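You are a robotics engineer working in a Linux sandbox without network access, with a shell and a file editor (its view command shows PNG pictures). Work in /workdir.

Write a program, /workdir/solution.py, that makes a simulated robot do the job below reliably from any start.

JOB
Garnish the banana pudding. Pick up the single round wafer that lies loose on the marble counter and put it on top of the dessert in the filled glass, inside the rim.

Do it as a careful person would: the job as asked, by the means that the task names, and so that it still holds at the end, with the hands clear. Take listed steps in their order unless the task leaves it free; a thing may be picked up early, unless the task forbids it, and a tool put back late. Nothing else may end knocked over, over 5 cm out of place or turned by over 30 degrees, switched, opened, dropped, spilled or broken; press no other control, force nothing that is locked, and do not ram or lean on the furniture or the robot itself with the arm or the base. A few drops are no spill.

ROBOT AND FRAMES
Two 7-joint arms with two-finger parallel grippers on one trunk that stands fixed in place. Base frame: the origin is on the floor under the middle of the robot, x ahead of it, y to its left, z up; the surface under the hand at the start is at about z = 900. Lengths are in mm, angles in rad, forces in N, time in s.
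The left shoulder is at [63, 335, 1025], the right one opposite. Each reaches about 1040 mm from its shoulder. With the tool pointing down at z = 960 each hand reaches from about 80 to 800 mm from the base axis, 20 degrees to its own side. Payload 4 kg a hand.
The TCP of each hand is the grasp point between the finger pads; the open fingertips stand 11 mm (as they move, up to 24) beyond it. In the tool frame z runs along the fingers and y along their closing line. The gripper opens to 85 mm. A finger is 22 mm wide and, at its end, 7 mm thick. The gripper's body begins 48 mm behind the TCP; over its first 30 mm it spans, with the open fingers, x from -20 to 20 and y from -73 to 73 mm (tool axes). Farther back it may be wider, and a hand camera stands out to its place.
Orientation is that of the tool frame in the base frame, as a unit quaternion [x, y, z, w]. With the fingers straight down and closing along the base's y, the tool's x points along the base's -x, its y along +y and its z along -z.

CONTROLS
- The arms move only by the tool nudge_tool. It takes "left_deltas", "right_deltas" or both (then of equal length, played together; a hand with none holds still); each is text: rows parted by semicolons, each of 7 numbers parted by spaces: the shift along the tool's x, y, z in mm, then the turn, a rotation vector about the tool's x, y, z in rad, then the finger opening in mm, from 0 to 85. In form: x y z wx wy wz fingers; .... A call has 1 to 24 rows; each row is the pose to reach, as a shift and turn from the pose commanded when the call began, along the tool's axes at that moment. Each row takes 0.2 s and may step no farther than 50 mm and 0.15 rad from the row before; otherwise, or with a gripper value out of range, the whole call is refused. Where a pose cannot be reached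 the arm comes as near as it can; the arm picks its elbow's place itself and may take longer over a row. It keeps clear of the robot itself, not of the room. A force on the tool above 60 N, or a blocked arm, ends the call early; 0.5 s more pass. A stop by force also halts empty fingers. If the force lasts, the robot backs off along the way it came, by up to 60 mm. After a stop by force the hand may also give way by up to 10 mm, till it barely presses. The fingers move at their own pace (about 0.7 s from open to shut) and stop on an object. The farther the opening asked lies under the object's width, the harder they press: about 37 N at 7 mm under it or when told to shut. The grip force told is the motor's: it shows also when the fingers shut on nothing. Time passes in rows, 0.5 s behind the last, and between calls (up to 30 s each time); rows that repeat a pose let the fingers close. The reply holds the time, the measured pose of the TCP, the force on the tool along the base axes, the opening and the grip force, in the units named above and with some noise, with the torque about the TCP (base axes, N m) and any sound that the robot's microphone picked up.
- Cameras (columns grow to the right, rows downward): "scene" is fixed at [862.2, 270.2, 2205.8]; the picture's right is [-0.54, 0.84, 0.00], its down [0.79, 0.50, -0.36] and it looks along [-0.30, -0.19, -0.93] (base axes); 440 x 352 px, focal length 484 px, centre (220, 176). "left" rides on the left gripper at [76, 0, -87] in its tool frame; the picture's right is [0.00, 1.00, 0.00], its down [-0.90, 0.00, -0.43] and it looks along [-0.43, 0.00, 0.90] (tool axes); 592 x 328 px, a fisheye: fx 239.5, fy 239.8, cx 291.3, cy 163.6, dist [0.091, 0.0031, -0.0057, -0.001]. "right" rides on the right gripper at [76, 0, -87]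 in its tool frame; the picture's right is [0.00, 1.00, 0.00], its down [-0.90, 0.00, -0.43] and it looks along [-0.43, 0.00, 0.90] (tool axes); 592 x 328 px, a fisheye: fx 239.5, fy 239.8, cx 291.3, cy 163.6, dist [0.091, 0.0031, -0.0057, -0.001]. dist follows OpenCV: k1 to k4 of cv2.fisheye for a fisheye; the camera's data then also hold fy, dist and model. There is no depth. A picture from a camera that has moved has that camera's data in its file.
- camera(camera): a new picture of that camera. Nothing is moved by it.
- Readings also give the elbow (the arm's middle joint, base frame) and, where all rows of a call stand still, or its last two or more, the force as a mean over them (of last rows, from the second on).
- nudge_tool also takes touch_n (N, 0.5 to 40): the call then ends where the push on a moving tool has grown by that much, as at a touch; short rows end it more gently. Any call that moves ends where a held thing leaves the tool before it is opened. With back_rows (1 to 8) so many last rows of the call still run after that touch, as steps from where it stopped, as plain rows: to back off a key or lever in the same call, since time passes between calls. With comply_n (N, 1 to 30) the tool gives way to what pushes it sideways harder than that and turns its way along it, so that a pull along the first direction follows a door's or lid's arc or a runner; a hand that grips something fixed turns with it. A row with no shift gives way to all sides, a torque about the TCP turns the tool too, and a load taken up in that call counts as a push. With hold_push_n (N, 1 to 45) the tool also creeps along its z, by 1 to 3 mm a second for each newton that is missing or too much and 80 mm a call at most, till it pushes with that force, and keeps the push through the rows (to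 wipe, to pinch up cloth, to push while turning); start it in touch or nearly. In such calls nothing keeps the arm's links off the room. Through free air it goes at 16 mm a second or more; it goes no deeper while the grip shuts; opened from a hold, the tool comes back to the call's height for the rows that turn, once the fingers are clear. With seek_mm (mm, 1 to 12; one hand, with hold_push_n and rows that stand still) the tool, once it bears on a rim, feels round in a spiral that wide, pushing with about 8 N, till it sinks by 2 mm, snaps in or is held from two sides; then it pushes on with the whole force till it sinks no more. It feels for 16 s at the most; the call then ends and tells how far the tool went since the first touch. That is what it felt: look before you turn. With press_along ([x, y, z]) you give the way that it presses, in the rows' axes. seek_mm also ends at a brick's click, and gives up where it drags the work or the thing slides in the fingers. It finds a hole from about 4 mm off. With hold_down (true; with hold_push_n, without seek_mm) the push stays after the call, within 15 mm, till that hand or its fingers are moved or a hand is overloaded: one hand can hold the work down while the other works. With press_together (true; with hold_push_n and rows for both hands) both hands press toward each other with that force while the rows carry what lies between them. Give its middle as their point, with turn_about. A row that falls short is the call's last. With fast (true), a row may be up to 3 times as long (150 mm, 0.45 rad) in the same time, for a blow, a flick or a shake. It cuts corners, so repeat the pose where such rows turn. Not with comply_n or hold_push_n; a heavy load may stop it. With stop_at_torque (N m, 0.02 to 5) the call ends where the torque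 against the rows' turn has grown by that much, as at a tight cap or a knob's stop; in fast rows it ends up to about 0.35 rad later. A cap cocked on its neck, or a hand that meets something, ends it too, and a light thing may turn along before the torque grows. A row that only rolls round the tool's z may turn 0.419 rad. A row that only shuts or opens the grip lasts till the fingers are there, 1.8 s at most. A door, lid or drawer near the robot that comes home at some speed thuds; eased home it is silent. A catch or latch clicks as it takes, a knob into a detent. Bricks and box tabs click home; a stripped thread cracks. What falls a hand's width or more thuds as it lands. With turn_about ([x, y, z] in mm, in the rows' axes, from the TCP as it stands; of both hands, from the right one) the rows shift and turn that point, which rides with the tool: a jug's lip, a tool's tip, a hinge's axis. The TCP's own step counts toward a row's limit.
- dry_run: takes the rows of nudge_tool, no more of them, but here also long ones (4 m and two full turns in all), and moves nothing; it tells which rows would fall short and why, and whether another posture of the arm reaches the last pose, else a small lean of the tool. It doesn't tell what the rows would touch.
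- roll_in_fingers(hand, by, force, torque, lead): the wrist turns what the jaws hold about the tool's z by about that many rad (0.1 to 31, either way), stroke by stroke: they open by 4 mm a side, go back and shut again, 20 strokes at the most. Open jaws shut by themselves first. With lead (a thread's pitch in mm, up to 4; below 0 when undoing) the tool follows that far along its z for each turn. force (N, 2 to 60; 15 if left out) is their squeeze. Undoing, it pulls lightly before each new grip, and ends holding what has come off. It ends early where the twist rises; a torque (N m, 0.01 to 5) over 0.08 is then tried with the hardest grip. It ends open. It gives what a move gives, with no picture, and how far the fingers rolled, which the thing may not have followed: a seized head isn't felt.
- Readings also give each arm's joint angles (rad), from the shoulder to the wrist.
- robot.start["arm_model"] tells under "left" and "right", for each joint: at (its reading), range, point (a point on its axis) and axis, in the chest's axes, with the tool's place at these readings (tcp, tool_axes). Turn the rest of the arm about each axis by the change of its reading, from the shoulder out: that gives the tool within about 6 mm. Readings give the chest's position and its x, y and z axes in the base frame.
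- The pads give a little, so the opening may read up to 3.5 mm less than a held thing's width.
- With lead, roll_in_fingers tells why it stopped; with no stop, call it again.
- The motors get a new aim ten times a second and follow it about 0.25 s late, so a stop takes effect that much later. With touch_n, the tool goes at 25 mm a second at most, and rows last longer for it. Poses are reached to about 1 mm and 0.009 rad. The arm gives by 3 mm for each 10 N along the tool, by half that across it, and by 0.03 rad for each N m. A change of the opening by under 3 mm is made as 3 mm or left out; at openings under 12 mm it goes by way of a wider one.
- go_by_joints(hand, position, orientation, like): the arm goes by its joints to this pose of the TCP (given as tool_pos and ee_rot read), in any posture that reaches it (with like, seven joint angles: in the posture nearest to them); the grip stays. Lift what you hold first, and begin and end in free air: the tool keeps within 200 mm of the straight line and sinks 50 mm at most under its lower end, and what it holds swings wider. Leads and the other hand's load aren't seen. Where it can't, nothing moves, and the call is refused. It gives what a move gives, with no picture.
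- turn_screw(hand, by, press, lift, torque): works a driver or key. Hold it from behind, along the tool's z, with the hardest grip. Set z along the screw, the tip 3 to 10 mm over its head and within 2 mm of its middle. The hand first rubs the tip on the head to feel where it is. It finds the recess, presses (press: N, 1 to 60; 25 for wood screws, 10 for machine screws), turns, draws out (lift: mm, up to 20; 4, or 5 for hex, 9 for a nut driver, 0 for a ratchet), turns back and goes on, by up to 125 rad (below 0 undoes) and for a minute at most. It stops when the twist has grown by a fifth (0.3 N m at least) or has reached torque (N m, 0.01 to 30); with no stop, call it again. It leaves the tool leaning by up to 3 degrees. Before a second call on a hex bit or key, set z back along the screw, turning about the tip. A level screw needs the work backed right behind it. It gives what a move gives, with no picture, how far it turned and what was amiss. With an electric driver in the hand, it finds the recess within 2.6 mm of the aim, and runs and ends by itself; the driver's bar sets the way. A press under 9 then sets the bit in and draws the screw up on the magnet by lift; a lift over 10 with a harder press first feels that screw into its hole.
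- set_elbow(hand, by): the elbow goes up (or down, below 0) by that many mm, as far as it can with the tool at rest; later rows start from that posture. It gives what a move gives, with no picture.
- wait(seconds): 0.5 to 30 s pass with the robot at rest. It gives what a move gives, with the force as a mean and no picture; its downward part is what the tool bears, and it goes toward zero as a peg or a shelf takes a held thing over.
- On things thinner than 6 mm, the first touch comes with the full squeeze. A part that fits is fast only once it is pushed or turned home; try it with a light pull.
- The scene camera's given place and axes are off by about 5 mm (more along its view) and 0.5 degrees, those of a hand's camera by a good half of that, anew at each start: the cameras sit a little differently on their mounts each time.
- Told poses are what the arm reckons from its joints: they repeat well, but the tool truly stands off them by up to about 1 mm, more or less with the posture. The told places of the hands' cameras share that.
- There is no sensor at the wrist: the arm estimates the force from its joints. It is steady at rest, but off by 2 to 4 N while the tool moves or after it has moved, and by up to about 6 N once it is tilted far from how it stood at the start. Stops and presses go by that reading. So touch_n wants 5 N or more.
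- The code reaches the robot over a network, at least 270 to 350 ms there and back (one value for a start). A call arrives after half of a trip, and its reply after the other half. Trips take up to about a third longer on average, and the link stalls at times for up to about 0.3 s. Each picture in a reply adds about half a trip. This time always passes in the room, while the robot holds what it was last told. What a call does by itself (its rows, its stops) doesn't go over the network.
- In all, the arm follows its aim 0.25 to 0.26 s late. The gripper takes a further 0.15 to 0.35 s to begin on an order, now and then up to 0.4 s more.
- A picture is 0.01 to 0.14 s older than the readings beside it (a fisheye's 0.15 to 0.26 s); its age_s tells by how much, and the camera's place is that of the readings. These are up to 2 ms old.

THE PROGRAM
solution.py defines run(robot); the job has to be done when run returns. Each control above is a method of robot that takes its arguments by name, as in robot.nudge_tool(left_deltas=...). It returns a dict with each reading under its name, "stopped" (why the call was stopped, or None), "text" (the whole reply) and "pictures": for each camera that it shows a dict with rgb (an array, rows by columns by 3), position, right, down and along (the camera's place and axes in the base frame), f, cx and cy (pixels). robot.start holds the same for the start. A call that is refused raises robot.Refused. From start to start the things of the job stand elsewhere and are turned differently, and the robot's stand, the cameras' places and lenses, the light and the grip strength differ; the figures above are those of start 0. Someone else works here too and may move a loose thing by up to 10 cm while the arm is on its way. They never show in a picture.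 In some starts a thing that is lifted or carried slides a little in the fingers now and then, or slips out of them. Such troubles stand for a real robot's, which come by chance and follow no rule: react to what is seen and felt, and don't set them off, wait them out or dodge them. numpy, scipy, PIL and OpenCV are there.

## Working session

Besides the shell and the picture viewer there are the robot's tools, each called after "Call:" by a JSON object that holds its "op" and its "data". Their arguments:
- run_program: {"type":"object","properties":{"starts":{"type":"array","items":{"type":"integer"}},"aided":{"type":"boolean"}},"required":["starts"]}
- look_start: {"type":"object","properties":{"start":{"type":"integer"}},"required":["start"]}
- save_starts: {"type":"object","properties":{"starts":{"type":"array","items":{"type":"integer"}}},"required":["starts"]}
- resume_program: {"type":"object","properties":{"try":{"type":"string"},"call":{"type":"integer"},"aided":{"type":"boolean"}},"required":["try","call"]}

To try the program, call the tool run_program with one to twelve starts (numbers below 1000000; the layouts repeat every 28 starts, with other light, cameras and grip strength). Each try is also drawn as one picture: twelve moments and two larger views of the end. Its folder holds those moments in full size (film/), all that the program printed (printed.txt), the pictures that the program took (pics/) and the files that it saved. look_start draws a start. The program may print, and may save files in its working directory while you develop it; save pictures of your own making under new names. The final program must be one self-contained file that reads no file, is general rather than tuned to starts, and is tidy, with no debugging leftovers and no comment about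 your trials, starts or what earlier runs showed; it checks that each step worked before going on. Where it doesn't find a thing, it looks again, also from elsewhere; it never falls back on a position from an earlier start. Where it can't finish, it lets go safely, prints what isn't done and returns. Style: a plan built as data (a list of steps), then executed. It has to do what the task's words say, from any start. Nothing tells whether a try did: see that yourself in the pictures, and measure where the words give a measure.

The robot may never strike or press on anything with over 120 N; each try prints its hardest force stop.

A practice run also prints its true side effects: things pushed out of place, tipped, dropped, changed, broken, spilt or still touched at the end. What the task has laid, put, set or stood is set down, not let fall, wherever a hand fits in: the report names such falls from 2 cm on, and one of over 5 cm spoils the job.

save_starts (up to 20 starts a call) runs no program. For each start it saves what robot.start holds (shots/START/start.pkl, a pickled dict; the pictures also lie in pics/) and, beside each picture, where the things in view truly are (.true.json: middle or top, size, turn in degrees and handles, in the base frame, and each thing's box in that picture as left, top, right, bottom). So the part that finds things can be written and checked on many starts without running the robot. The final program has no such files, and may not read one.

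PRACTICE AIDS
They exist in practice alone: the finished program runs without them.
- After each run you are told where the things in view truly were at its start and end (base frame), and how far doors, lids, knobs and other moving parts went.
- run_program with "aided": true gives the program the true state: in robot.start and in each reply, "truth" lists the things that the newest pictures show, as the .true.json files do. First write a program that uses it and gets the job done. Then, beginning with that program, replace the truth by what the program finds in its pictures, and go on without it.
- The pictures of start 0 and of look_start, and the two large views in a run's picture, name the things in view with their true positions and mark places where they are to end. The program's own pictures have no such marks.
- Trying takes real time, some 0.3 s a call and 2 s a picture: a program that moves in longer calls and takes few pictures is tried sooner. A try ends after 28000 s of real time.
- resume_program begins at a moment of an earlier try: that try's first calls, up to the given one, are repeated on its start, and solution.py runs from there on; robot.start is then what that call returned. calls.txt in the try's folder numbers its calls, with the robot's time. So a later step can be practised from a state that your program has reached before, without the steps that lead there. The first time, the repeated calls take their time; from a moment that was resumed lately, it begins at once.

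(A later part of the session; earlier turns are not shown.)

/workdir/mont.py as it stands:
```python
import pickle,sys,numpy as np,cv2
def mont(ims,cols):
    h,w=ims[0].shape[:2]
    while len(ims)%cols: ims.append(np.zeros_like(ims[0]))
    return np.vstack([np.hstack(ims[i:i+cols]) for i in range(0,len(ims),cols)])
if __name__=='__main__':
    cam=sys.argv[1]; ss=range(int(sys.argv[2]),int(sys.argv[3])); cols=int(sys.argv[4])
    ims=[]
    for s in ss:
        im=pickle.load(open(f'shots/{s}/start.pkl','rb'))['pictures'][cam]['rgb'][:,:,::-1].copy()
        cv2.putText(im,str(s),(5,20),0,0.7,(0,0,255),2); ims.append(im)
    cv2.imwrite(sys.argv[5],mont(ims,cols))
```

View /workdir/v/a.png

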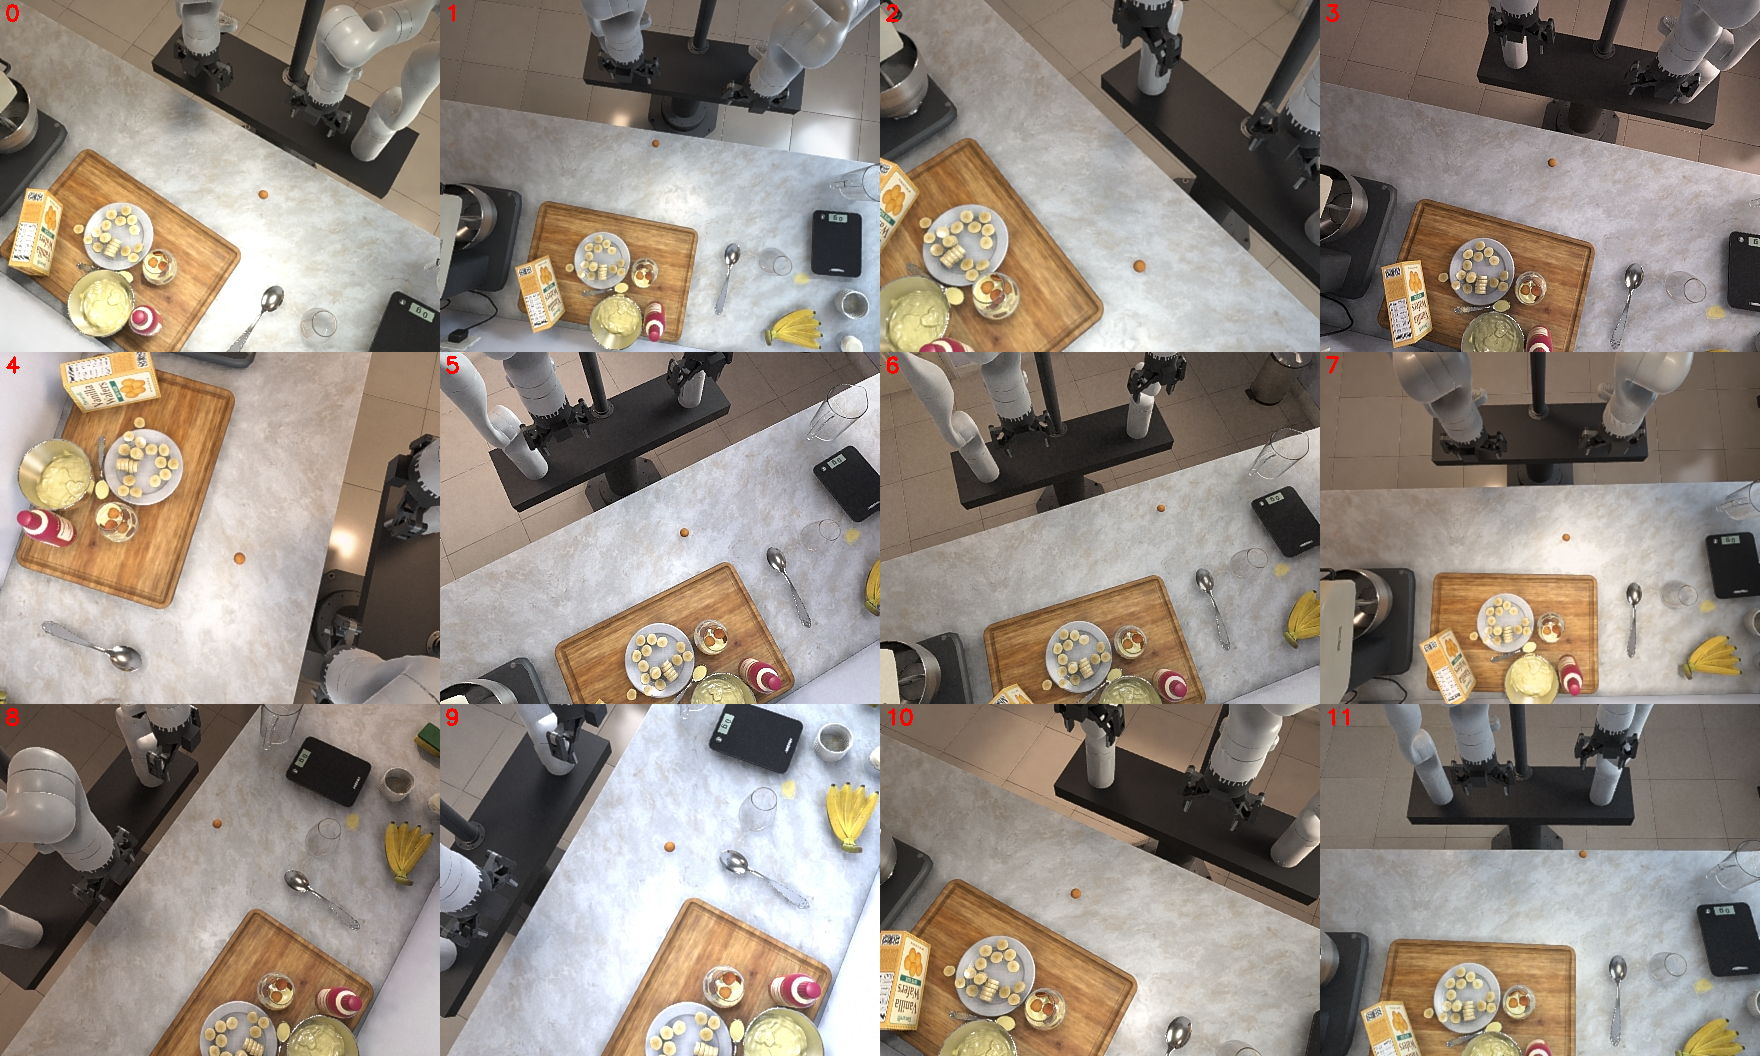

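View /workdir/v/c.png

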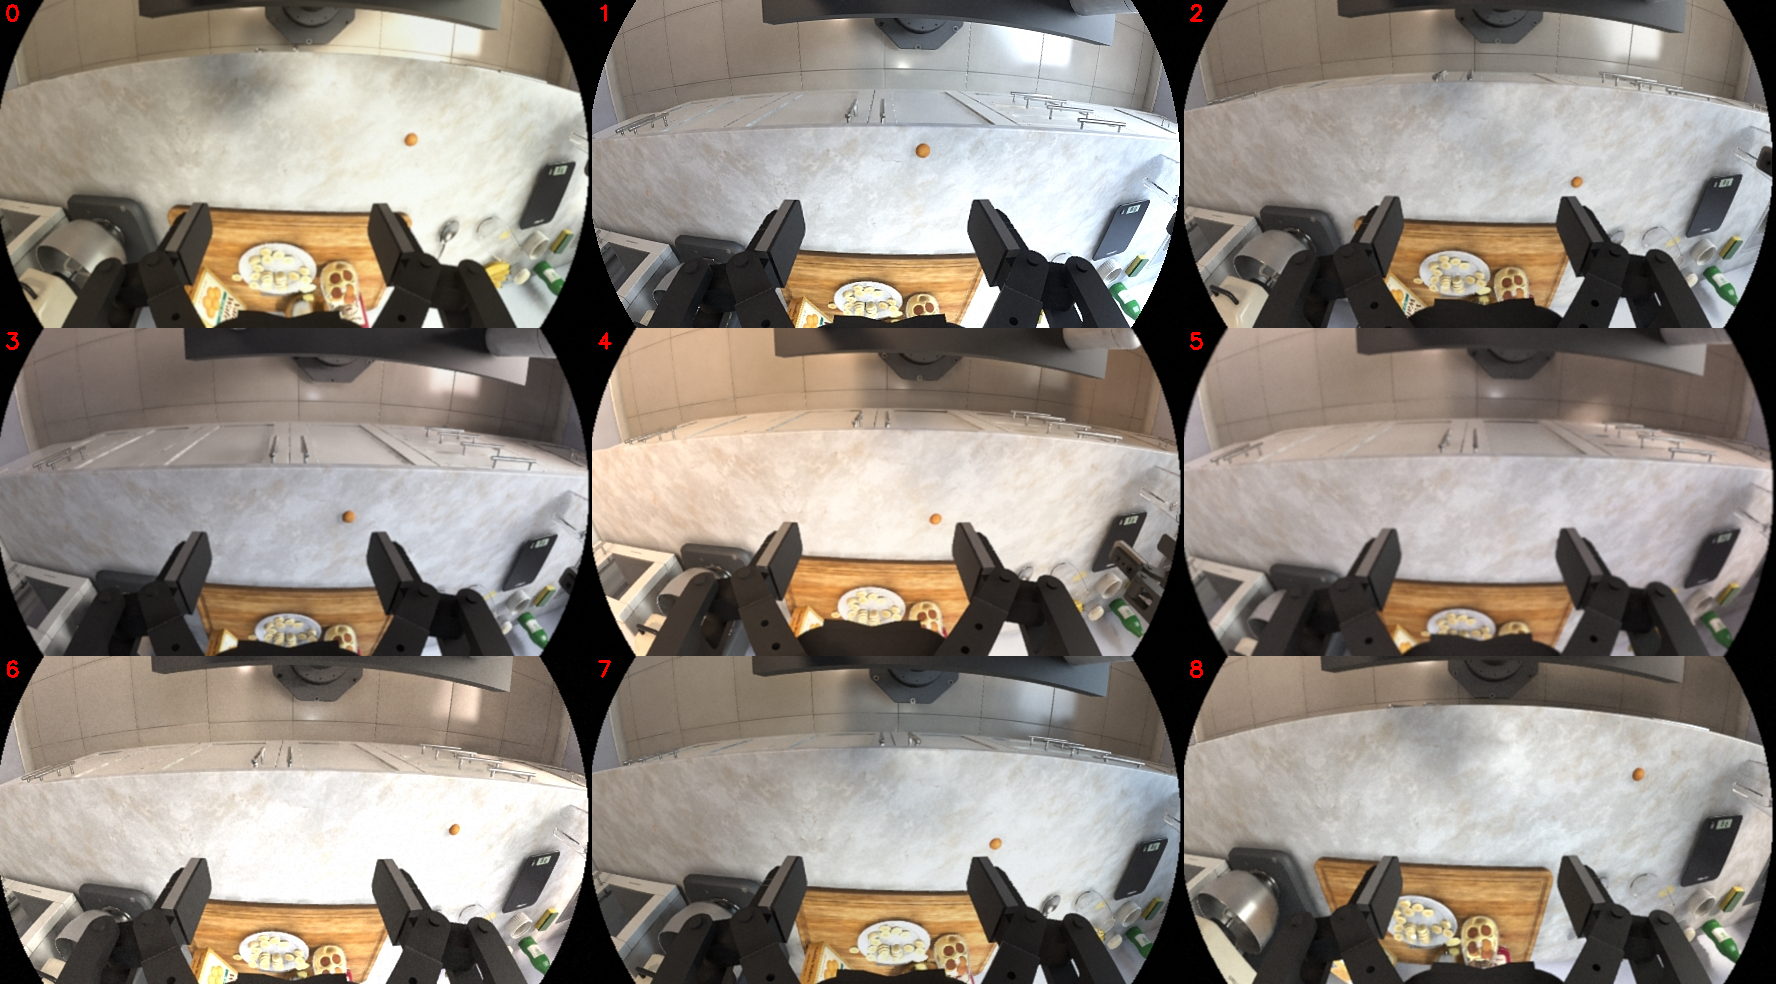

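```bash
cd /workdir; cat > zoom.py <<'E'
import pickle,json,numpy as np,cv2
from mont import mont
ims=[]
for s in [0,2,4,8,9,13,17,23,24,31,36,37]:
    im=pickle.load(open(f'shots/{s}/start.pkl','rb'))['pictures']['scene']['rgb'][:,:,::-1]
    th=[t for t in json.load(open(f'shots/{s}/pics/000_scene.true.json'))['things'] if 'glass' in t['name']][0]
    b=th['box'];cx=(b[0]+b[2])//2;cy=(b[1]+b[3])//2
    im=cv2.copyMakeBorder(im,40,40,40,40,0)
    ims.append(cv2.resize(im[cy+5:cy+75,cx+5:cx+75],None,fx=5,fy=5,interpolation=cv2.INTER_CUBIC))
cv2.imwrite('v/z.png',mont(ims,4))
E
python3 zoom.py
```

```text
(no output)
```

View /workdir/v/z.png

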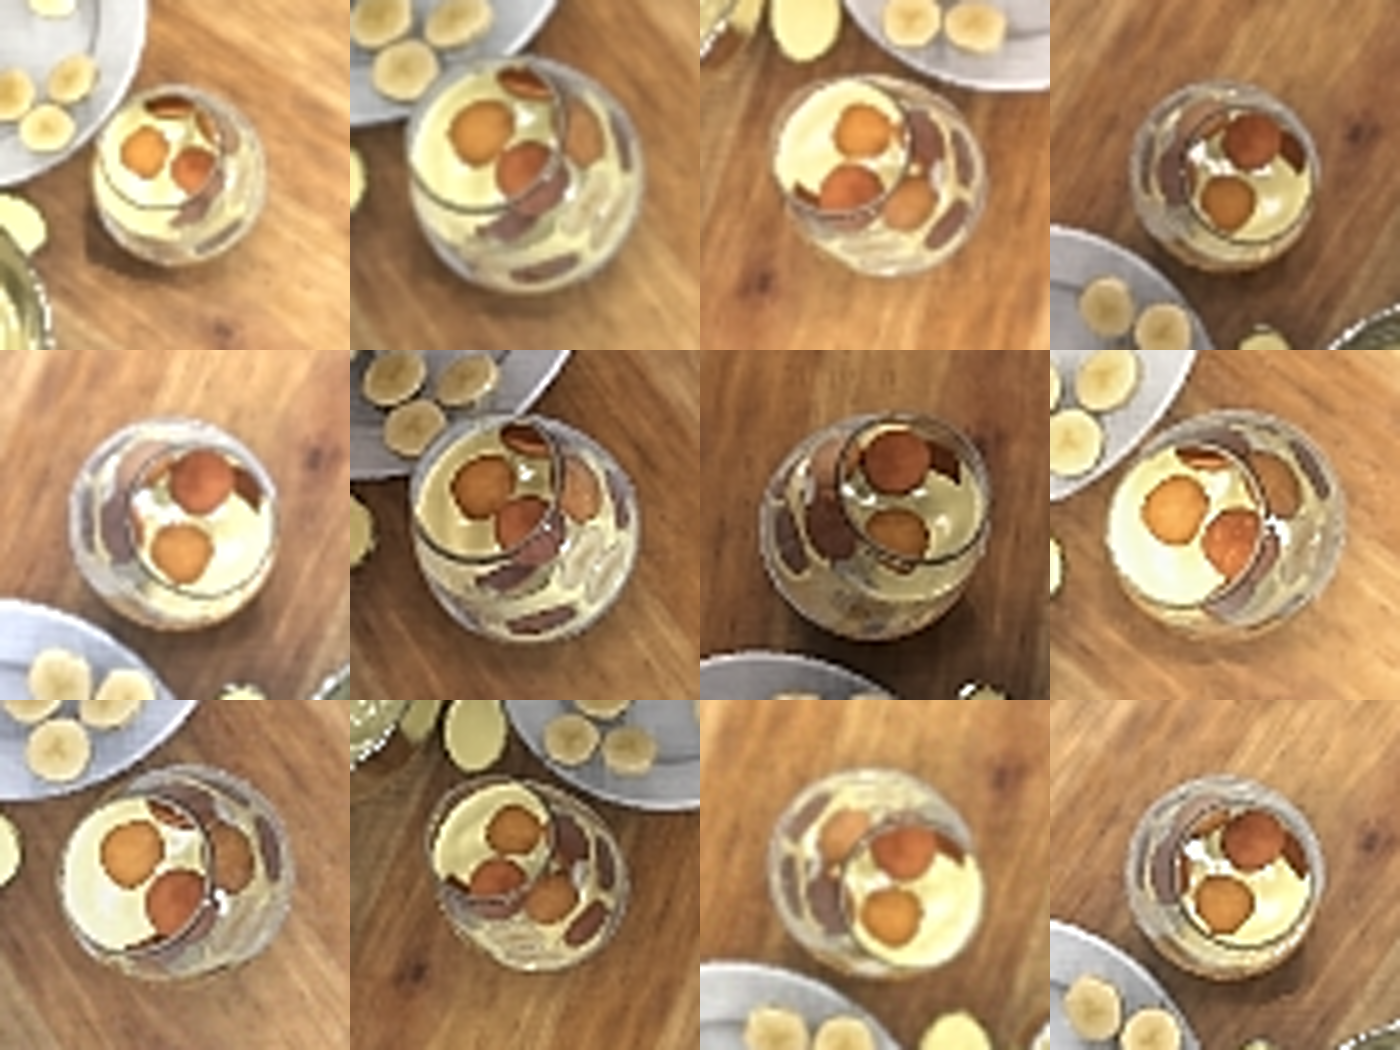

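```bash
cd /workdir; mkdir -p dev; cat > dev/lib.py <<'E'
import numpy as np, cv2, pickle
from scipy.spatial.transform import Rotation as Rot

def frame(heading, lean, flip=False):
    """tool pointing down, leaned outward by lean along heading; flip: camera on the far side"""
    R = Rot.from_euler('z', heading).as_matrix() @ Rot.from_euler('y', -lean).as_matrix() @ np.diag([-1., 1, -1])
    return R @ np.diag([-1., -1, 1]) if flip else R

class Bot:
    def __init__(s, robot):
        s.r = robot; s.last = robot.start; s.grip = {'left': 85., 'right': 85.}; s.log = []
    def pose(s, h):
        return np.array(s.last[h + '_tool_pos'], float), Rot.from_quat(s.last[h + '_ee_rot']).as_matrix()
    def rows(s, h, p, R, grip=None, step=45., turn=0.14, hold=0):
        p0, R0 = s.pose(h)
        d = R0.T @ (np.array(p, float) - p0); w = Rot.from_matrix(R0.T @ R).as_rotvec()
        n = max(1, int(np.ceil(max(np.linalg.norm(d) / step, np.linalg.norm(w) / turn))))
        g = s.grip[h] if grip is None else grip
        return [list(d * k / n) + list(w * k / n) + [g] for k in list(range(1, n + 1)) + [n] * hold]
    def txt(s, rows): return '; '.join(' '.join('%.4f' % v for v in r) for r in rows)
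    def move(s, h, p, R, grip=None, step=45., turn=0.14, hold=0, **kw):
        while True:
            rows = s.rows(h, p, R, grip, step, turn, hold)
            s.last = s.r.nudge_tool(**{h + '_deltas': s.txt(rows[:24])}, **kw)
            if grip is not None: s.grip[h] = grip
            if len(rows) <= 24 or s.last['stopped']: break
        pp, RR = s.pose(h)
        print(h, 'move', np.round(p, 1), 'err', np.round(pp - p, 1), round(Rot.from_matrix(RR.T @ R).magnitude(), 3), 'stop', s.last['stopped'], 'F', s.last[h + '_contact_force'], 'w', s.last[h + '_grip_width'], s.last[h + '_grasp_force'], 'q', s.last[h + '_joint angles'], 'pics', list(s.last.get('pictures', {})), 't', s.last['t'])
        return s.last
    def shot(s, cam, tag=''):
        r = s.r.camera(camera=cam)
        s.log.append((tag, cam, r, s.last if not s.last.get('pictures') else {k: v for k, v in s.last.items() if k != 'pictures'}))
        return r['pictures'][cam]
    def save(s): pickle.dump(s.log, open('log.pkl', 'wb'))
E
cat > dev/e1.py <<'E'
def run(robot):
    b = Bot(robot)
    th = robot.start['truth']; print(th)
    if isinstance(th, dict): th = th['things']
    g = np.array([t for t in th if 'glass' in t['name']][0]['centre'])
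    h = 'left'; sh = np.array([63, 335.])
    hd = np.arctan2(*(g[:2] - sh)[::-1])
    # finger profile seen from the other hand
    b.move('left', [480, 60, 1130], frame(0, 0), grip=29)
    print(b.last['text'])
    b.move('right', [400, -30, 1180], frame(np.pi/2*0.6, 0.9))
    b.shot('right', 'prof1'); b.shot('left', 'self29')
    b.move('left', [480, 60, 1130], frame(-np.pi/2*1.0 - 0.6, 0), grip=29)
    b.shot('right', 'prof2')
    b.move('right', [330, -220, 1230], frame(0, 0))
    b.move('left', [550, 120, 1200], frame(hd, 0.3, True), grip=85)
    for lean in [0.2,0.3,0.4,0.5,0.6]:
        r = robot.dry_run(left_deltas=b.txt(b.rows('left', [g[0], g[1], 1025], frame(hd, lean, True), step=1000, turn=3)))
        print(lean, r['text'])
    u = np.array([np.cos(hd), np.sin(hd), 0])
    for k, (back, z, lean) in enumerate([(120, 1180, 0.6), (60, 1130, 0.6), (30, 1090, 0.6), (10, 1080, 0.6)]):
        b.move('left', np.array([g[0], g[1], z]) - back * u, frame(hd, lean, True))
        b.shot('left', 'g%d' % k)
    b.shot('scene')
    b.save()
E
cat dev/lib.py dev/e1.py > solution.py
```

```text
(no output)
```

Call:
{"op": "run_program", "data": {"starts": [0], "aided": true}}

```text
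start 0: the program ran to its end; ended at 24 s after 22 calls; force stops 0; side effects: none; picture: runs/003_start0/film.png
truly, at the start (base frame, mm): vanilla wafer middle [432.0, 143.0, 904.0], turned -116.0 degrees; glass of banana pudding middle [765.0, 23.0, 980.0], turned -92.0 degrees; banana slice middle [685.0, -148.0, 937.0], turned 74.0 degrees; banana slice middle [697.0, -119.0, 934.0], turned -38.0 degrees; vanilla wafer middle [743.0, 9.0, 1007.0], turned -62.0 degrees
truly, at the end (base frame, mm): vanilla wafer middle [432.0, 143.0, 904.0], turned -116.0 degrees; glass of banana pudding middle [765.0, 23.0, 980.0], turned -92.0 degrees; vanilla wafer middle [743.0, 9.0, 1007.0], turned -62.0 degrees; vanilla wafer middle [763.0, 39.0, 1009.0], turned -114.0 degrees; vanilla wafer middle [767.0, 10.0, 1005.0], turned -92.0 degrees; banana slice middle [697.0, -119.0, 934.0], turned -38.0 degrees; banana slice middle [717.0, -98.0, 931.0], turned -120.0 degrees; banana slice middle [685.0, -148.0, 937.0], turned 74.0 degrees; banana slice middle [751.0, -59.0, 936.0], turned 159.0 degrees; banana slice middle [716.0, -146.0, 931.0], turned 46.0 degrees; banana slice middle [780.0, -54.0, 940.0], turned -10.0 degrees; banana slice middle [716.0, -176.0, 939.0], turned -150.0 degrees; banana slice middle [776.0, -84.0, 932.0], turned 74.0 degrees; embossed plate middle [752.0, -124.0, 929.0], turned -78.0 degrees; banana slice middle [768.0, -118.0, 939.0], turned 99.0 degrees; banana slice middle [778.0, -116.0, 940.0], turned -81.0 degrees
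ool's z of: [0.524, -6.109]
chest position: [-0.1, -0.0, 1024.9]
chest axes: [[1.0, 0.0, 0.0], [0.0, 1.0, 0.0], [0.0, 0.0, 1.0]]
right move [ 400  -30 1180] err [-0.4  0.3 -0.4] 0.003 stop None F [-0.3, 1.3, -1.8] w 85.2 0.1 q [1.719, -0.408, 0.813, 2.002, 0.374, 0.538, 3.046] pics [] t 5.7
left move [ 480   60 1130] err [-1.  -0.5 -2. ] 1.023 stop None F [0.5, -0.2, 2.0] w 28.8 0.1 q [0.061, 0.913, -1.758, 0.981, 1.07, 2.046, 3.06] pics [] t 10.7
right move [ 330 -220 1230] err [0.6 0.3 0.5] 0.008 stop None F [-0.7, 0.6, 1.7] w 85.2 0.0 q [1.492, -0.08, 1.014, 1.306, 0.066, 1.88, 2.686] pics [] t 14.1
left move [ 550  120 1200] err [-72.  -60.1 -72.1] 2.41 stop None F [0.2, -0.7, 0.8] w 85.2 0.0 q [0.059, 0.911, -1.758, 0.99, 1.072, 2.044, 3.063] pics [] t 15.7
0.2 left hand would fall short: row 1 (row 1: joint 6, 7 at its end (1 is at the shoulder); short by 306.0 mm and 2.409 rad; no clear posture reaches the last pose from here; it does with the tool turned by [0.175, -0.489, 0.07] rad about the base axes)
0.3 left hand would fall short: row 1 (row 1: joint 6, 7 at its end (1 is at the shoulder); short by 306.0 mm and 2.409 rad; no clear posture reaches the last pose from here; it does with the tool turned by [0.087, -0.244, 0.052] rad about the base axes)
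0.4 left hand would fall short: row 1 (row 1: joint 6, 7 at its end (1 is at the shoulder); short by 306.0 mm and 2.409 rad; another posture of the arm reaches the last pose)
0.5 left hand would fall short: row 1 (row 1: joint 6, 7 at its end (1 is at the shoulder); short by 306.0 mm and 2.426 rad; another posture of the arm reaches the last pose)
0.6 left hand would fall short: row 1 (row 1: joint 6, 7 at its end (1 is at the shoulder); short by 306.0 mm and 2.426 rad; another posture of the arm reaches the last pose)
left move [ 655.3   71.7 1180. ] err [-177.2  -11.7  -52.2] 2.435 stop None F [0.3, -0.7, 0.9] w 85.2 0.1 q [0.059, 0.911, -1.758, 0.99, 1.072, 2.044, 3.063] pics [] t 18.4
left move [ 710.2   47.4 1130. ] err [-232.2   12.8   -3. ] 2.429 stop None F [-0.1, -0.8, 0.6] w 85.2 0.1 q [0.061, 0.922, -1.78, 0.993, 1.089, 2.053, 3.063] pics [] t 20.0
left move [ 737.6   35.2 1090. ] err [-259.4   24.7   35.9] 2.417 stop None F [0.3, -0.4, 0.9] w 85.2 0.1 q [0.052, 0.92, -1.784, 1.012, 1.091, 2.04, 3.063] pics [] t 21.6
left move [ 755.9   27.1 1080. ] err [-277.7   32.8   45. ] 2.417 stop None F [0.5, -0.4, 1.8] w 85.2 0.0 q [0.052, 0.922, -1.784, 1.016, 1.091, 2.039, 3.061] pics [] t 23.2
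```

```bash
cd /workdir; ls -R runs/003_start0 | head -50; head -c 3500 runs/003_start0/printed.txt; echo; cat runs/003_start0/calls.txt | cut -c1-200
```

```text
runs/003_start0:
calls.txt
film
film.png
log.pkl
pics
printed.txt
solution.py

runs/003_start0/film:
00_0s.png
01_6s.png
02_6s.png
03_11s.png
04_11s.png
05_16s.png
06_16s.png
07_22s.png
08_22s.png
09_24s.png
10_24s.png
11_24s.png

runs/003_start0/pics:
000_left.json
000_left.png
000_right.json
000_right.png
000_scene.json
000_scene.png
004_right.json
004_right.png
005_left.json
005_left.png
008_right.json
008_right.png
018_left.json
018_left.png
020_left.json
020_left.png
023_left.json
023_left.png
025_left.json
025_left.png
026_scene.json
026_scene.png
[{'name': 'vanilla wafer', 'centre': [432.0, 143.0, 904.0], 'size': [29.0, 28.0, 8.0], 'yaw': -116.0, 'tilt': 0, 'foot_top_z': [900.0, 908.0]}, {'name': 'glass of banana pudding', 'centre': [765.0, 23.0, 980.0], 'size': [89.0, 89.0, 120.0], 'yaw': -92.0, 'tilt': 0, 'foot_top_z': [920.0, 1040.0]}, {'name': 'banana slice', 'centre': [685.0, -148.0, 937.0], 'size': [27.0, 28.0, 7.0], 'yaw': 74.0, 'tilt': 13, 'foot_top_z': [930.0, 945.0]}, {'name': 'banana slice', 'centre': [697.0, -119.0, 934.0], 'size': [28.0, 27.0, 9.0], 'yaw': -38.0, 'tilt': 14, 'foot_top_z': [925.0, 944.0]}, {'name': 'vanilla wafer', 'centre': [743.0, 9.0, 1007.0], 'size': [29.0, 28.0, 8.0], 'yaw': -62.0, 'tilt': 118, 'foot_top_z': [990.0, 1023.0]}]
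left move [ 480   60 1130] err [-0.1  0.5  1.4] 0.002 stop None F [1.2, -0.2, -0.2] w 28.8 0.0 q [0.55, 0.463, -0.033, 0.984, 0.014, 1.696, 2.562] pics [] t 2.5
t: 2.5
left_tool_pos: [479.9, 60.5, 1131.4]
left_ee_rot: [-0.001, 1.0, 0.0, 0.0]
left_contact_force: [1.2, -0.2, -0.2]
left_moment: [0.09, 0.05, -0.09]
left_grip_width: 28.8
left_grasp_force: 0.0
left_joint angles: [0.55, 0.463, -0.033, 0.984, 0.014, 1.696, 2.562]
left_elbow: [223.0, 237.1, 1401.9]
right_tool_pos: [364.9, -91.3, 1230.0]
right_ee_rot: [0.0, 1.0, 0.0, 0.0]
right_contact_force: [-0.4, 0.6, 0.7]
right_moment: [-0.09, 0.0, -0.1]
right_grip_width: 85.2
right_grasp_force: 0.1
right_joint angles: [0.637, 0.218, -0.033, 1.018, 0.007, 1.908, 2.473]
right_elbow: [135.9, -280.0, 1435.8]
left joints allow a turn about the tool's z of: [0.524, -6.109]
chest position: [-0.1, -0.0, 1024.9]
chest axes: [[1.0, 0.0, 0.0], [0.0, 1.0, 0.0], [0.0, 0.0, 1.0]]
right move [ 400  -30 1180] err [-0.4  0.3 -0.4] 0.003 stop None F [-0.3, 1.3, -1.8] w 85.2 0.1 q [1.719, -0.408, 0.813, 2.002, 0.374, 0.538, 3.046] pics [] t 5.7
left move [ 480   60 1130] err [-1.  -0.5 -2. ] 1.023 stop None F [0.5, -0.2, 2.0] w 28.8 0.1 q [0.061, 0.913, -1.758, 0.981, 1.07, 2.046, 3.06] pics [] t 10.7
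right move [ 330 -220 1230] err [0.6 0.3 0.5] 0.008 stop None F [-0.7, 0.6, 1.7] w 85.2 0.0 q [1.492, -0.08, 1.014, 1.306, 0.066, 1.88, 2.686] pics [] t 14.1
left move [ 550  120 1200] err [-72.  -60.1 -72.1] 2.41 stop None F [0.2, -0.7, 0.8] w 85.2 0.0 q [0.059, 0.911, -1.758, 0.99, 1.072, 2.044, 3.063] pics [] t 15.7
0.2 left hand would fall short: row 1 (row 1: joint 6, 7 at its end (1 is at the shoulder); short by 306.0 mm and 2.409 rad; no clear posture reaches the last pose from here; it does with the tool turned by [0.175, -0.489, 0.07] rad about the base axes)
0.3 left hand would fall short: row 1 (row 1: joint 6, 7 at its end (1 is at the shoulder); short by 306.0 mm and 2.409 rad; no clear posture reaches the last pose from here; it does with the tool turned by [0.087, -0.244, 0.052] rad about the base axes)
0.4 left hand would fall short: row 1 (row 1: joint 6, 7 at its end (1 is at the shoulder); short by 306.0 mm and 2.409 rad; another posture of the arm reaches the last pose)
0.5 left hand would fall short: row 1 (row 1: joint 6, 7 at its end (1 is at the shoulder); short by 306.0 mm and 2.426 rad; another posture of the arm reaches the last pose)
0.6 left hand would fall short: row 1 (row 1: joint 6, 7 at its end (1 is at the shoulder); short by 306.0 mm and 2.426 rad; another posture of the arm reaches the last pose)
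left move [ 655.3   71.7 1180. ] err [-177.2  -11.7  -52.2] 2.435 stop None F [0.3, -0.7, 0.9] w 85.2 0.1 q [0.059, 0.911, -1.758, 0.99, 1.072, 2.044, 3.063] pics [] t 18
1 2.5 s nudge_tool
2 5.7 s nudge_tool
3 6.1 s camera
4 6.6 s camera
5 10.7 s nudge_tool
6 11.1 s camera
7 14.1 s nudge_tool
8 15.7 s nudge_tool
9 16.0 s dry_run
10 16.4 s dry_run
11 16.7 s dry_run
12 17.1 s dry_run
13 17.4 s dry_run
14 18.4 s nudge_tool
15 18.8 s camera
16 20.0 s nudge_tool
17 20.4 s camera
18 21.6 s nudge_tool
19 21.9 s camera
20 23.2 s nudge_tool
21 23.5 s camera
22 24.0 s camera
```

```bash
cd /workdir; python3 -c "
import cv2
from mont import mont
ims=[cv2.resize(cv2.imread('runs/003_start0/pics/'+n+'.png'),None,fx=1.5,fy=1.5,interpolation=cv2.INTER_CUBIC) for n in ['004_right','005_left','008_right','018_left']]
cv2.imwrite('v/a.png',mont(ims,2))"
```

```text
(no output)
```

View /workdir/v/a.png

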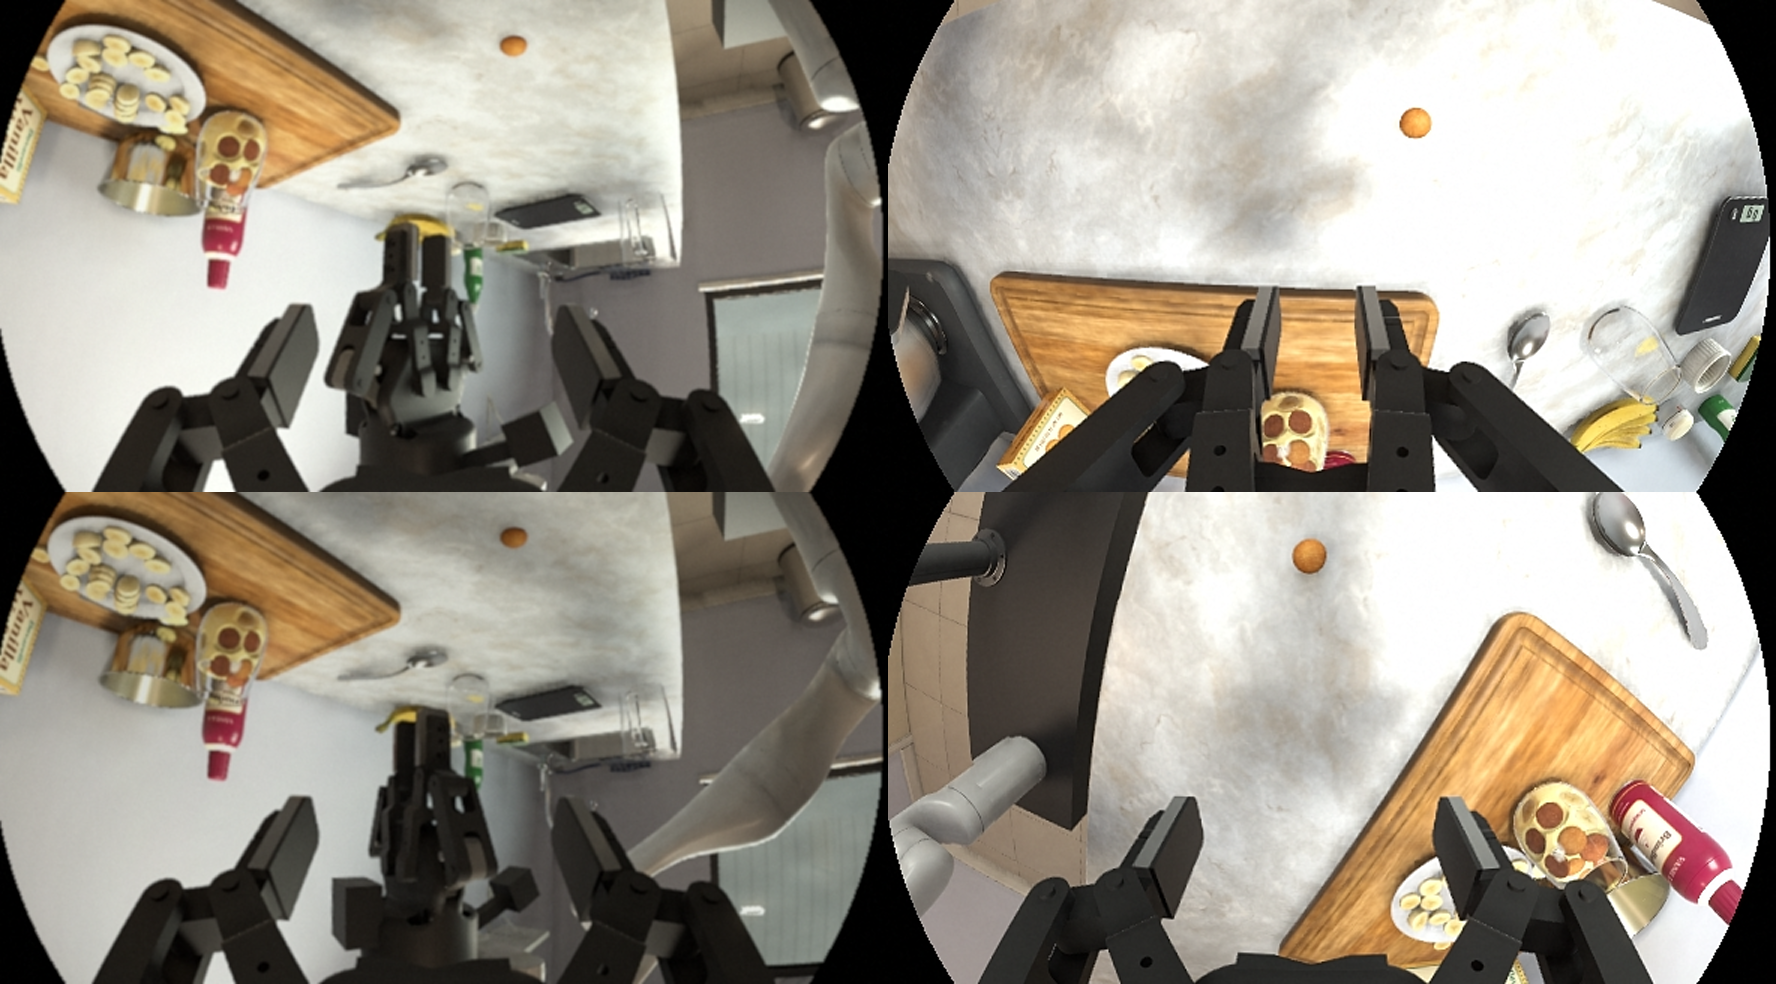

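View /workdir/runs/003_start0/film.png

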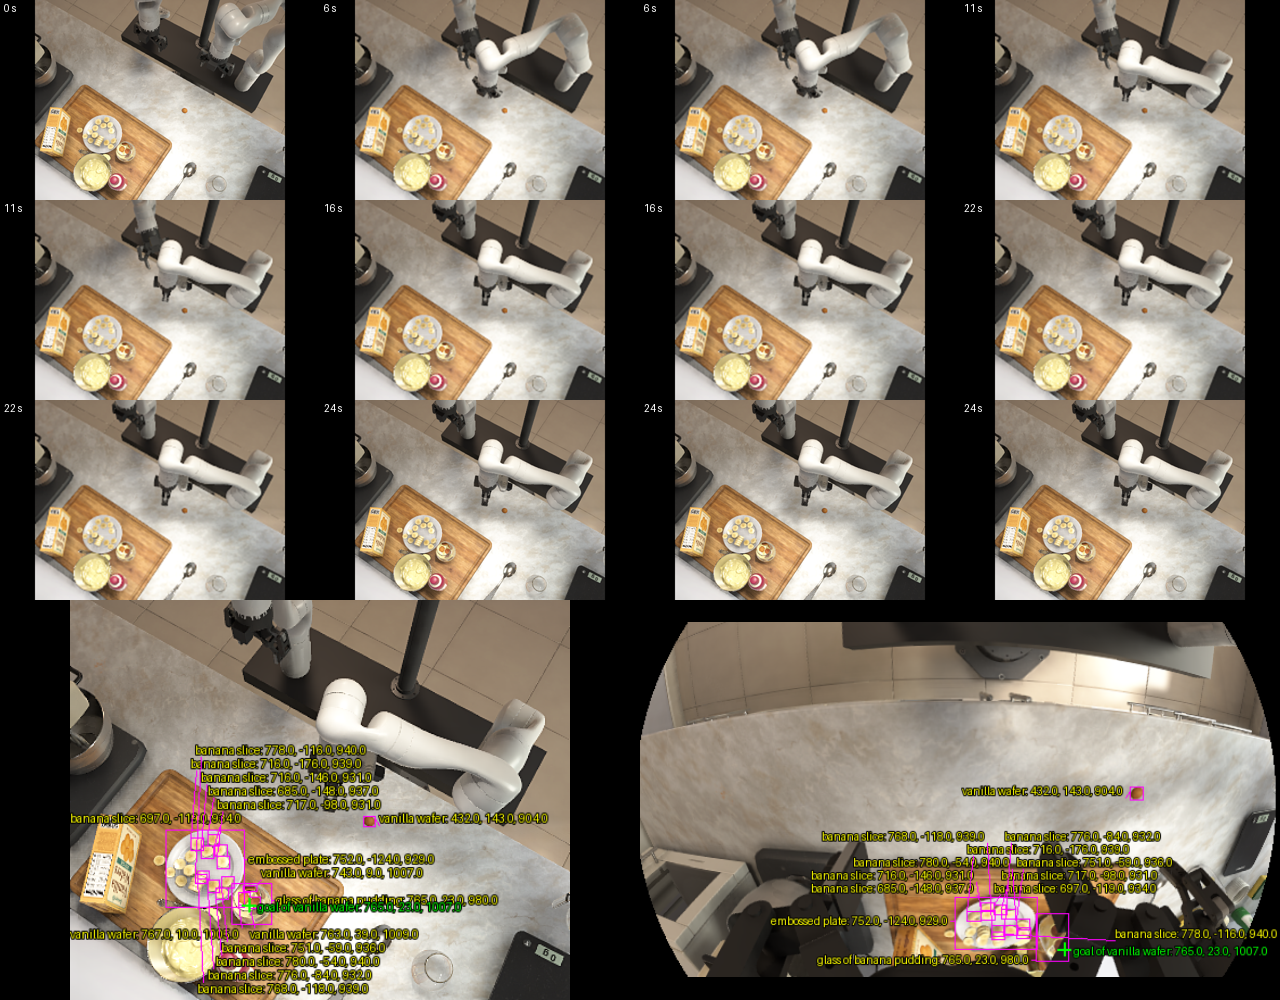

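```bash
cd /workdir; cat > dev/kin.py <<'E'
import numpy as np, pickle
from scipy.spatial.transform import Rotation as Rot
from scipy.optimize import least_squares
class Arm:
    def __init__(s, start, h):
        m = start['arm_model'][h]
        s.at=np.array(m['at']); s.rng=np.array(m['range']); s.pt=np.array(m['point'])+start['chest position']; s.ax=np.array(m['axis'])
        s.tcp=np.array(m['tcp'])+start['chest position']; s.R=np.array(m['tool_axes']).T
    def fk(s,q,all=False):
        R=np.eye(3); t=np.zeros(3); pts=[]
        for i in range(7):
            pts.append(R@s.pt[i]+t)
            Ri=Rot.from_rotvec(s.ax[i]/np.linalg.norm(s.ax[i])*(q[i]-s.at[i])).as_matrix()
            t=t+R@(s.pt[i]-Ri@s.pt[i]); R=R@Ri
        return (R@s.tcp+t, R@s.R, pts) if all else (R@s.tcp+t, R@s.R)
    def ik(s,p,R,q0):
        def f(q):
            pp,RR=s.fk(q)
            return np.r_[pp-p, 300*Rot.from_matrix(RR.T@R).as_rotvec(), 0.3*(q-q0), 3*q[2]]
        r=least_squares(f,np.clip(q0,s.rng[:,0]+.03,s.rng[:,1]-.03),bounds=(s.rng[:,0]+.02,s.rng[:,1]-.02))
        return r.x, np.linalg.norm(r.fun[:6])
def proj(pic,P):
    P=np.asarray(P,float); d=P-pic['position']
    x,y,z=d@pic['right'],d@pic['down'],d@pic['along']
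    if pic.get('model')=='fisheye':
        r=np.hypot(x,y); th=np.arctan2(r,z); k=pic['dist']; t2=th*th
        s=th*(1+t2*(k[0]+t2*(k[1]+t2*(k[2]+t2*k[3]))))/np.maximum(r,1e-9)
        return np.stack([pic['cx']+pic['f']*x*s,pic['cy']+pic['fy']*y*s],-1)
    return np.stack([pic['cx']+pic['f']*x/z,pic['cy']+pic['f']*y/z],-1)
def ray(pic,uv):
    uv=np.asarray(uv,float); x=(uv[...,0]-pic['cx'])/pic['f']; y=(uv[...,1]-pic['cy'])/pic.get('fy',pic['f'])
    if pic.get('model')=='fisheye':
        r=np.maximum(np.hypot(x,y),1e-9); k=pic['dist']; t=np.linspace(0,1.6,800); t2=t*t
        th=np.interp(r,t*(1+t2*(k[0]+t2*(k[1]+t2*(k[2]+t2*k[3])))),t)
        x,y,z=x/r*np.sin(th),y/r*np.sin(th),np.cos(th)
    else: z=np.ones_like(x)
    d=x[...,None]*pic['right']+y[...,None]*pic['down']+z[...,None]*pic['along']
    return d/np.linalg.norm(d,axis=-1,keepdims=True)
def tri(pics,uvs):
    A=np.zeros((3,3));b=np.zeros(3)
    for p,uv in zip(pics,uvs):
        d=ray(p,uv);M=np.eye(3)-np.outer(d,d);A+=M;b+=M@p['position']
    return np.linalg.solve(A,b)
E
cat > t1.py <<'E'
import sys; sys.path.insert(0,'dev')
from kin import *; from lib import frame
st=pickle.load(open('shots/0/start.pkl','rb'))
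for h,sy in (('left',1),('right',-1)):
    A=Arm(st,h)
    for g in [(765,23),(765,-77),(815,23),(815,-77),(865,23),(865,-27),(865,-77)]:
        hd=np.arctan2(g[1]-335*sy,g[0]-63)
        out=[]
        for lean in np.arange(0,1.2,0.025):
            q0=A.at.copy(); q0[6]-=np.pi; q0[1]=1;q0[3]=.5;q0[5]=1.2
            q,e=A.ik(np.array([*g,1035.]),frame(hd,lean,True),q0)
            if e<0.5: out.append((round(np.degrees(lean)),np.round(q,2).tolist()))
            if len(out)>2: break
        print(h,g,round(np.degrees(hd)),out[0],out[2])
log=pickle.load(open('runs/003_start0/log.pkl','rb'))
P=[l[2]['pictures'][l[1]] for l in log]
print('bottle top',tri([P[0],st['pictures']['scene']],[(216/1.5,287/1.5),(139,317)]))
print('bottle foot',tri([P[3],st['pictures']['scene']],[((1630-888)/1.5,(798-492)/1.5),(151,320)]))
print(log[0][2].keys())
E
python3 t1.py
```

```text
left (765, 23) -24 (20, [0.41, 1.02, -0.0, 0.28, -0.0, 1.49, 0.01]) (23, [0.41, 0.93, -0.0, 0.5, -0.0, 1.31, 0.01])
left (765, -77) -30 (27, [0.52, 1.07, -0.0, 0.22, -0.0, 1.37, 0.01]) (30, [0.52, 0.97, -0.0, 0.47, -0.0, 1.17, 0.01])
left (815, 23) -23 (27, [0.38, 1.09, -0.0, 0.2, -0.0, 1.38, 0.01]) (30, [0.38, 0.98, -0.0, 0.46, -0.01, 1.18, 0.01])
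left (815, -77) -29 (34, [0.49, 1.13, -0.0, 0.16, -0.01, 1.25, 0.01]) (37, [0.49, 1.02, -0.0, 0.44, -0.01, 1.04, 0.01])
left (865, 23) -21 (36, [0.36, 1.09, -0.0, 0.26, -0.01, 1.16, 0.01]) (39, [0.36, 1.0, -0.0, 0.48, -0.01, 0.98, 0.01])
left (865, -27) -24 (39, [0.41, 1.14, -0.0, 0.19, -0.01, 1.14, 0.01]) (42, [0.41, 1.04, -0.0, 0.44, -0.01, 0.94, 0.01])
left (865, -77) -27 (43, [0.46, 1.14, -0.0, 0.22, -0.01, 1.02, 0.01]) (46, [0.46, 1.06, -0.0, 0.45, -0.01, 0.83, 0.01])
right (765, 23) 27 (23, [0.46, 1.06, -0.0, 0.23, -0.0, 1.45, 0.01]) (26, [0.46, 0.95, -0.0, 0.48, -0.0, 1.26, 0.01])
right (765, -77) 20 (16, [0.34, 1.07, -0.0, 0.16, -0.0, 1.64, 0.01]) (19, [0.34, 0.95, -0.0, 0.44, -0.0, 1.43, 0.01])
right (815, 23) 25 (30, [0.43, 1.12, -0.0, 0.15, -0.0, 1.35, 0.01]) (33, [0.43, 1.0, -0.0, 0.44, -0.0, 1.13, 0.01])
right (815, -77) 19 (24, [0.32, 1.05, -0.0, 0.25, -0.0, 1.42, 0.01]) (27, [0.32, 0.95, -0.0, 0.48, -0.0, 1.23, 0.01])
right (865, 23) 24 (39, [0.41, 1.12, -0.0, 0.23, -0.01, 1.12, 0.01]) (42, [0.41, 1.03, -0.0, 0.46, -0.01, 0.92, 0.01])
right (865, -27) 21 (34, [0.36, 1.18, 0.0, 0.05, -0.01, 1.31, 0.01]) (37, [0.36, 1.03, -0.0, 0.41, -0.01, 1.05, 0.01])
right (865, -77) 18 (32, [0.3, 1.17, 0.0, 0.05, -0.01, 1.37, 0.01]) (34, [0.3, 1.02, -0.0, 0.41, -0.01, 1.11, 0.01])
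bottle top [ 881.12000516   74.5632468  1126.15036146]
bottle foot [873.82233519  74.3488324  931.75146312]
dict_keys(['stopped', 'text', 'taken', 'truth', 'pictures'])
```

```bash
cd /workdir; cat > dev/lib.py <<'E'
import numpy as np, cv2, pickle
from scipy.spatial.transform import Rotation as Rot

def frame(heading, lean, roll=0.):
    """tool pointing down, rolled (ccw from above), then leaned outward by lean along heading"""
    if roll is True: roll = np.pi
    return Rot.from_euler('ZYZ', [heading, -lean, roll]).as_matrix() @ np.diag([-1., 1, -1])

class Bot:
    def __init__(s, robot):
        s.r = robot; s.last = robot.start; s.grip = {'left': 85., 'right': 85.}; s.log = []
    def pose(s, h):
        return np.array(s.last[h + '_tool_pos'], float), Rot.from_quat(s.last[h + '_ee_rot']).as_matrix()
    def rows(s, h, p, R, grip=None, step=45., turn=0.14, hold=0):
        p0, R0 = s.pose(h)
        d = R0.T @ (np.array(p, float) - p0); w = Rot.from_matrix(R0.T @ R).as_rotvec()
        n = max(1, int(np.ceil(max(np.linalg.norm(d) / step, np.linalg.norm(w) / turn))))
        g = s.grip[h] if grip is None else grip
        return [list(d * k / n) + list(w * k / n) + [g] for k in list(range(1, n + 1)) + [n] * hold]
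    def txt(s, rows): return '; '.join(' '.join('%.4f' % v for v in r) for r in rows)
    def move(s, h, p, R, grip=None, step=45., turn=0.14, hold=0, **kw):
        for _ in range(5):
            rows = s.rows(h, p, R, grip, step, turn, hold)
            s.last = s.r.nudge_tool(**{h + '_deltas': s.txt(rows[:24])}, **kw)
            if grip is not None: s.grip[h] = grip
            if len(rows) <= 24 or s.last['stopped']: break
        pp, RR = s.pose(h)
        print(h, 'move', np.round(p, 1), 'err', np.round(pp - p, 1), round(Rot.from_matrix(RR.T @ R).magnitude(), 3), 'stop', s.last['stopped'], 'F', s.last[h + '_contact_force'], 'w', s.last[h + '_grip_width'], s.last[h + '_grasp_force'], 'q', np.round(s.last[h + '_joint angles'],2).tolist(), 't', s.last['t'])
        return s.last
    def shot(s, cam, tag=''):
        r = s.r.camera(camera=cam)
        s.log.append((tag, cam, r, {k: v for k, v in s.last.items() if k != 'pictures'}))
        return r['pictures'][cam]
    def save(s): pickle.dump(s.log, open('log.pkl', 'wb'))
E
cat > dev/e2.py <<'E'
def run(robot):
    b = Bot(robot)
    th = robot.start['truth']
    g = np.array([t for t in th if 'glass' in t['name']][0]['centre'])
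    h = 'left'; sh = np.array([63, 335.])
    hd = np.arctan2(*(g[:2] - sh)[::-1])
    # side view of the right hand's fingers from the left camera
    b.move('right', [430, -100, 1100], frame(np.pi/2, 0, 0), grip=29)
    b.move('left', [430, 100, 1230], frame(0, 0, np.pi/2))
    b.move('left', [430, 60, 1190], frame(-np.pi/2, 0.9, np.pi))
    b.shot('left', 'prof0')
    b.move('left', [430, 80, 1230], frame(-np.pi/2, 0.0, np.pi))
    b.move('right', [330, -220, 1230], frame(0.5, 0))
    b.move('left', [550, 120, 1200], frame(hd, 0.3, np.pi))
    u = np.array([np.cos(hd), np.sin(hd), 0]); v = np.array([-u[1], u[0], 0])
    for k, (back, side, z, lean) in enumerate([(120, 0, 1180, 0.6), (60, 0, 1130, 0.6), (40, 50, 1100, 0.6), (40, -50, 1100, 0.6), (100, 0, 1070, 0.8), (30, 0, 1090, 0.6), (0, 0, 1075, 0.6), (-20, 0, 1085, 0.75)]):
        b.move('left', np.array([g[0], g[1], z]) - back * u + side * v, frame(hd, lean, np.pi), hold=1)
        b.shot('left', 'g%d' % k)
    b.shot('scene')
    b.save()
E
cat dev/lib.py dev/e2.py > solution.py
```

```text
(no output)
```

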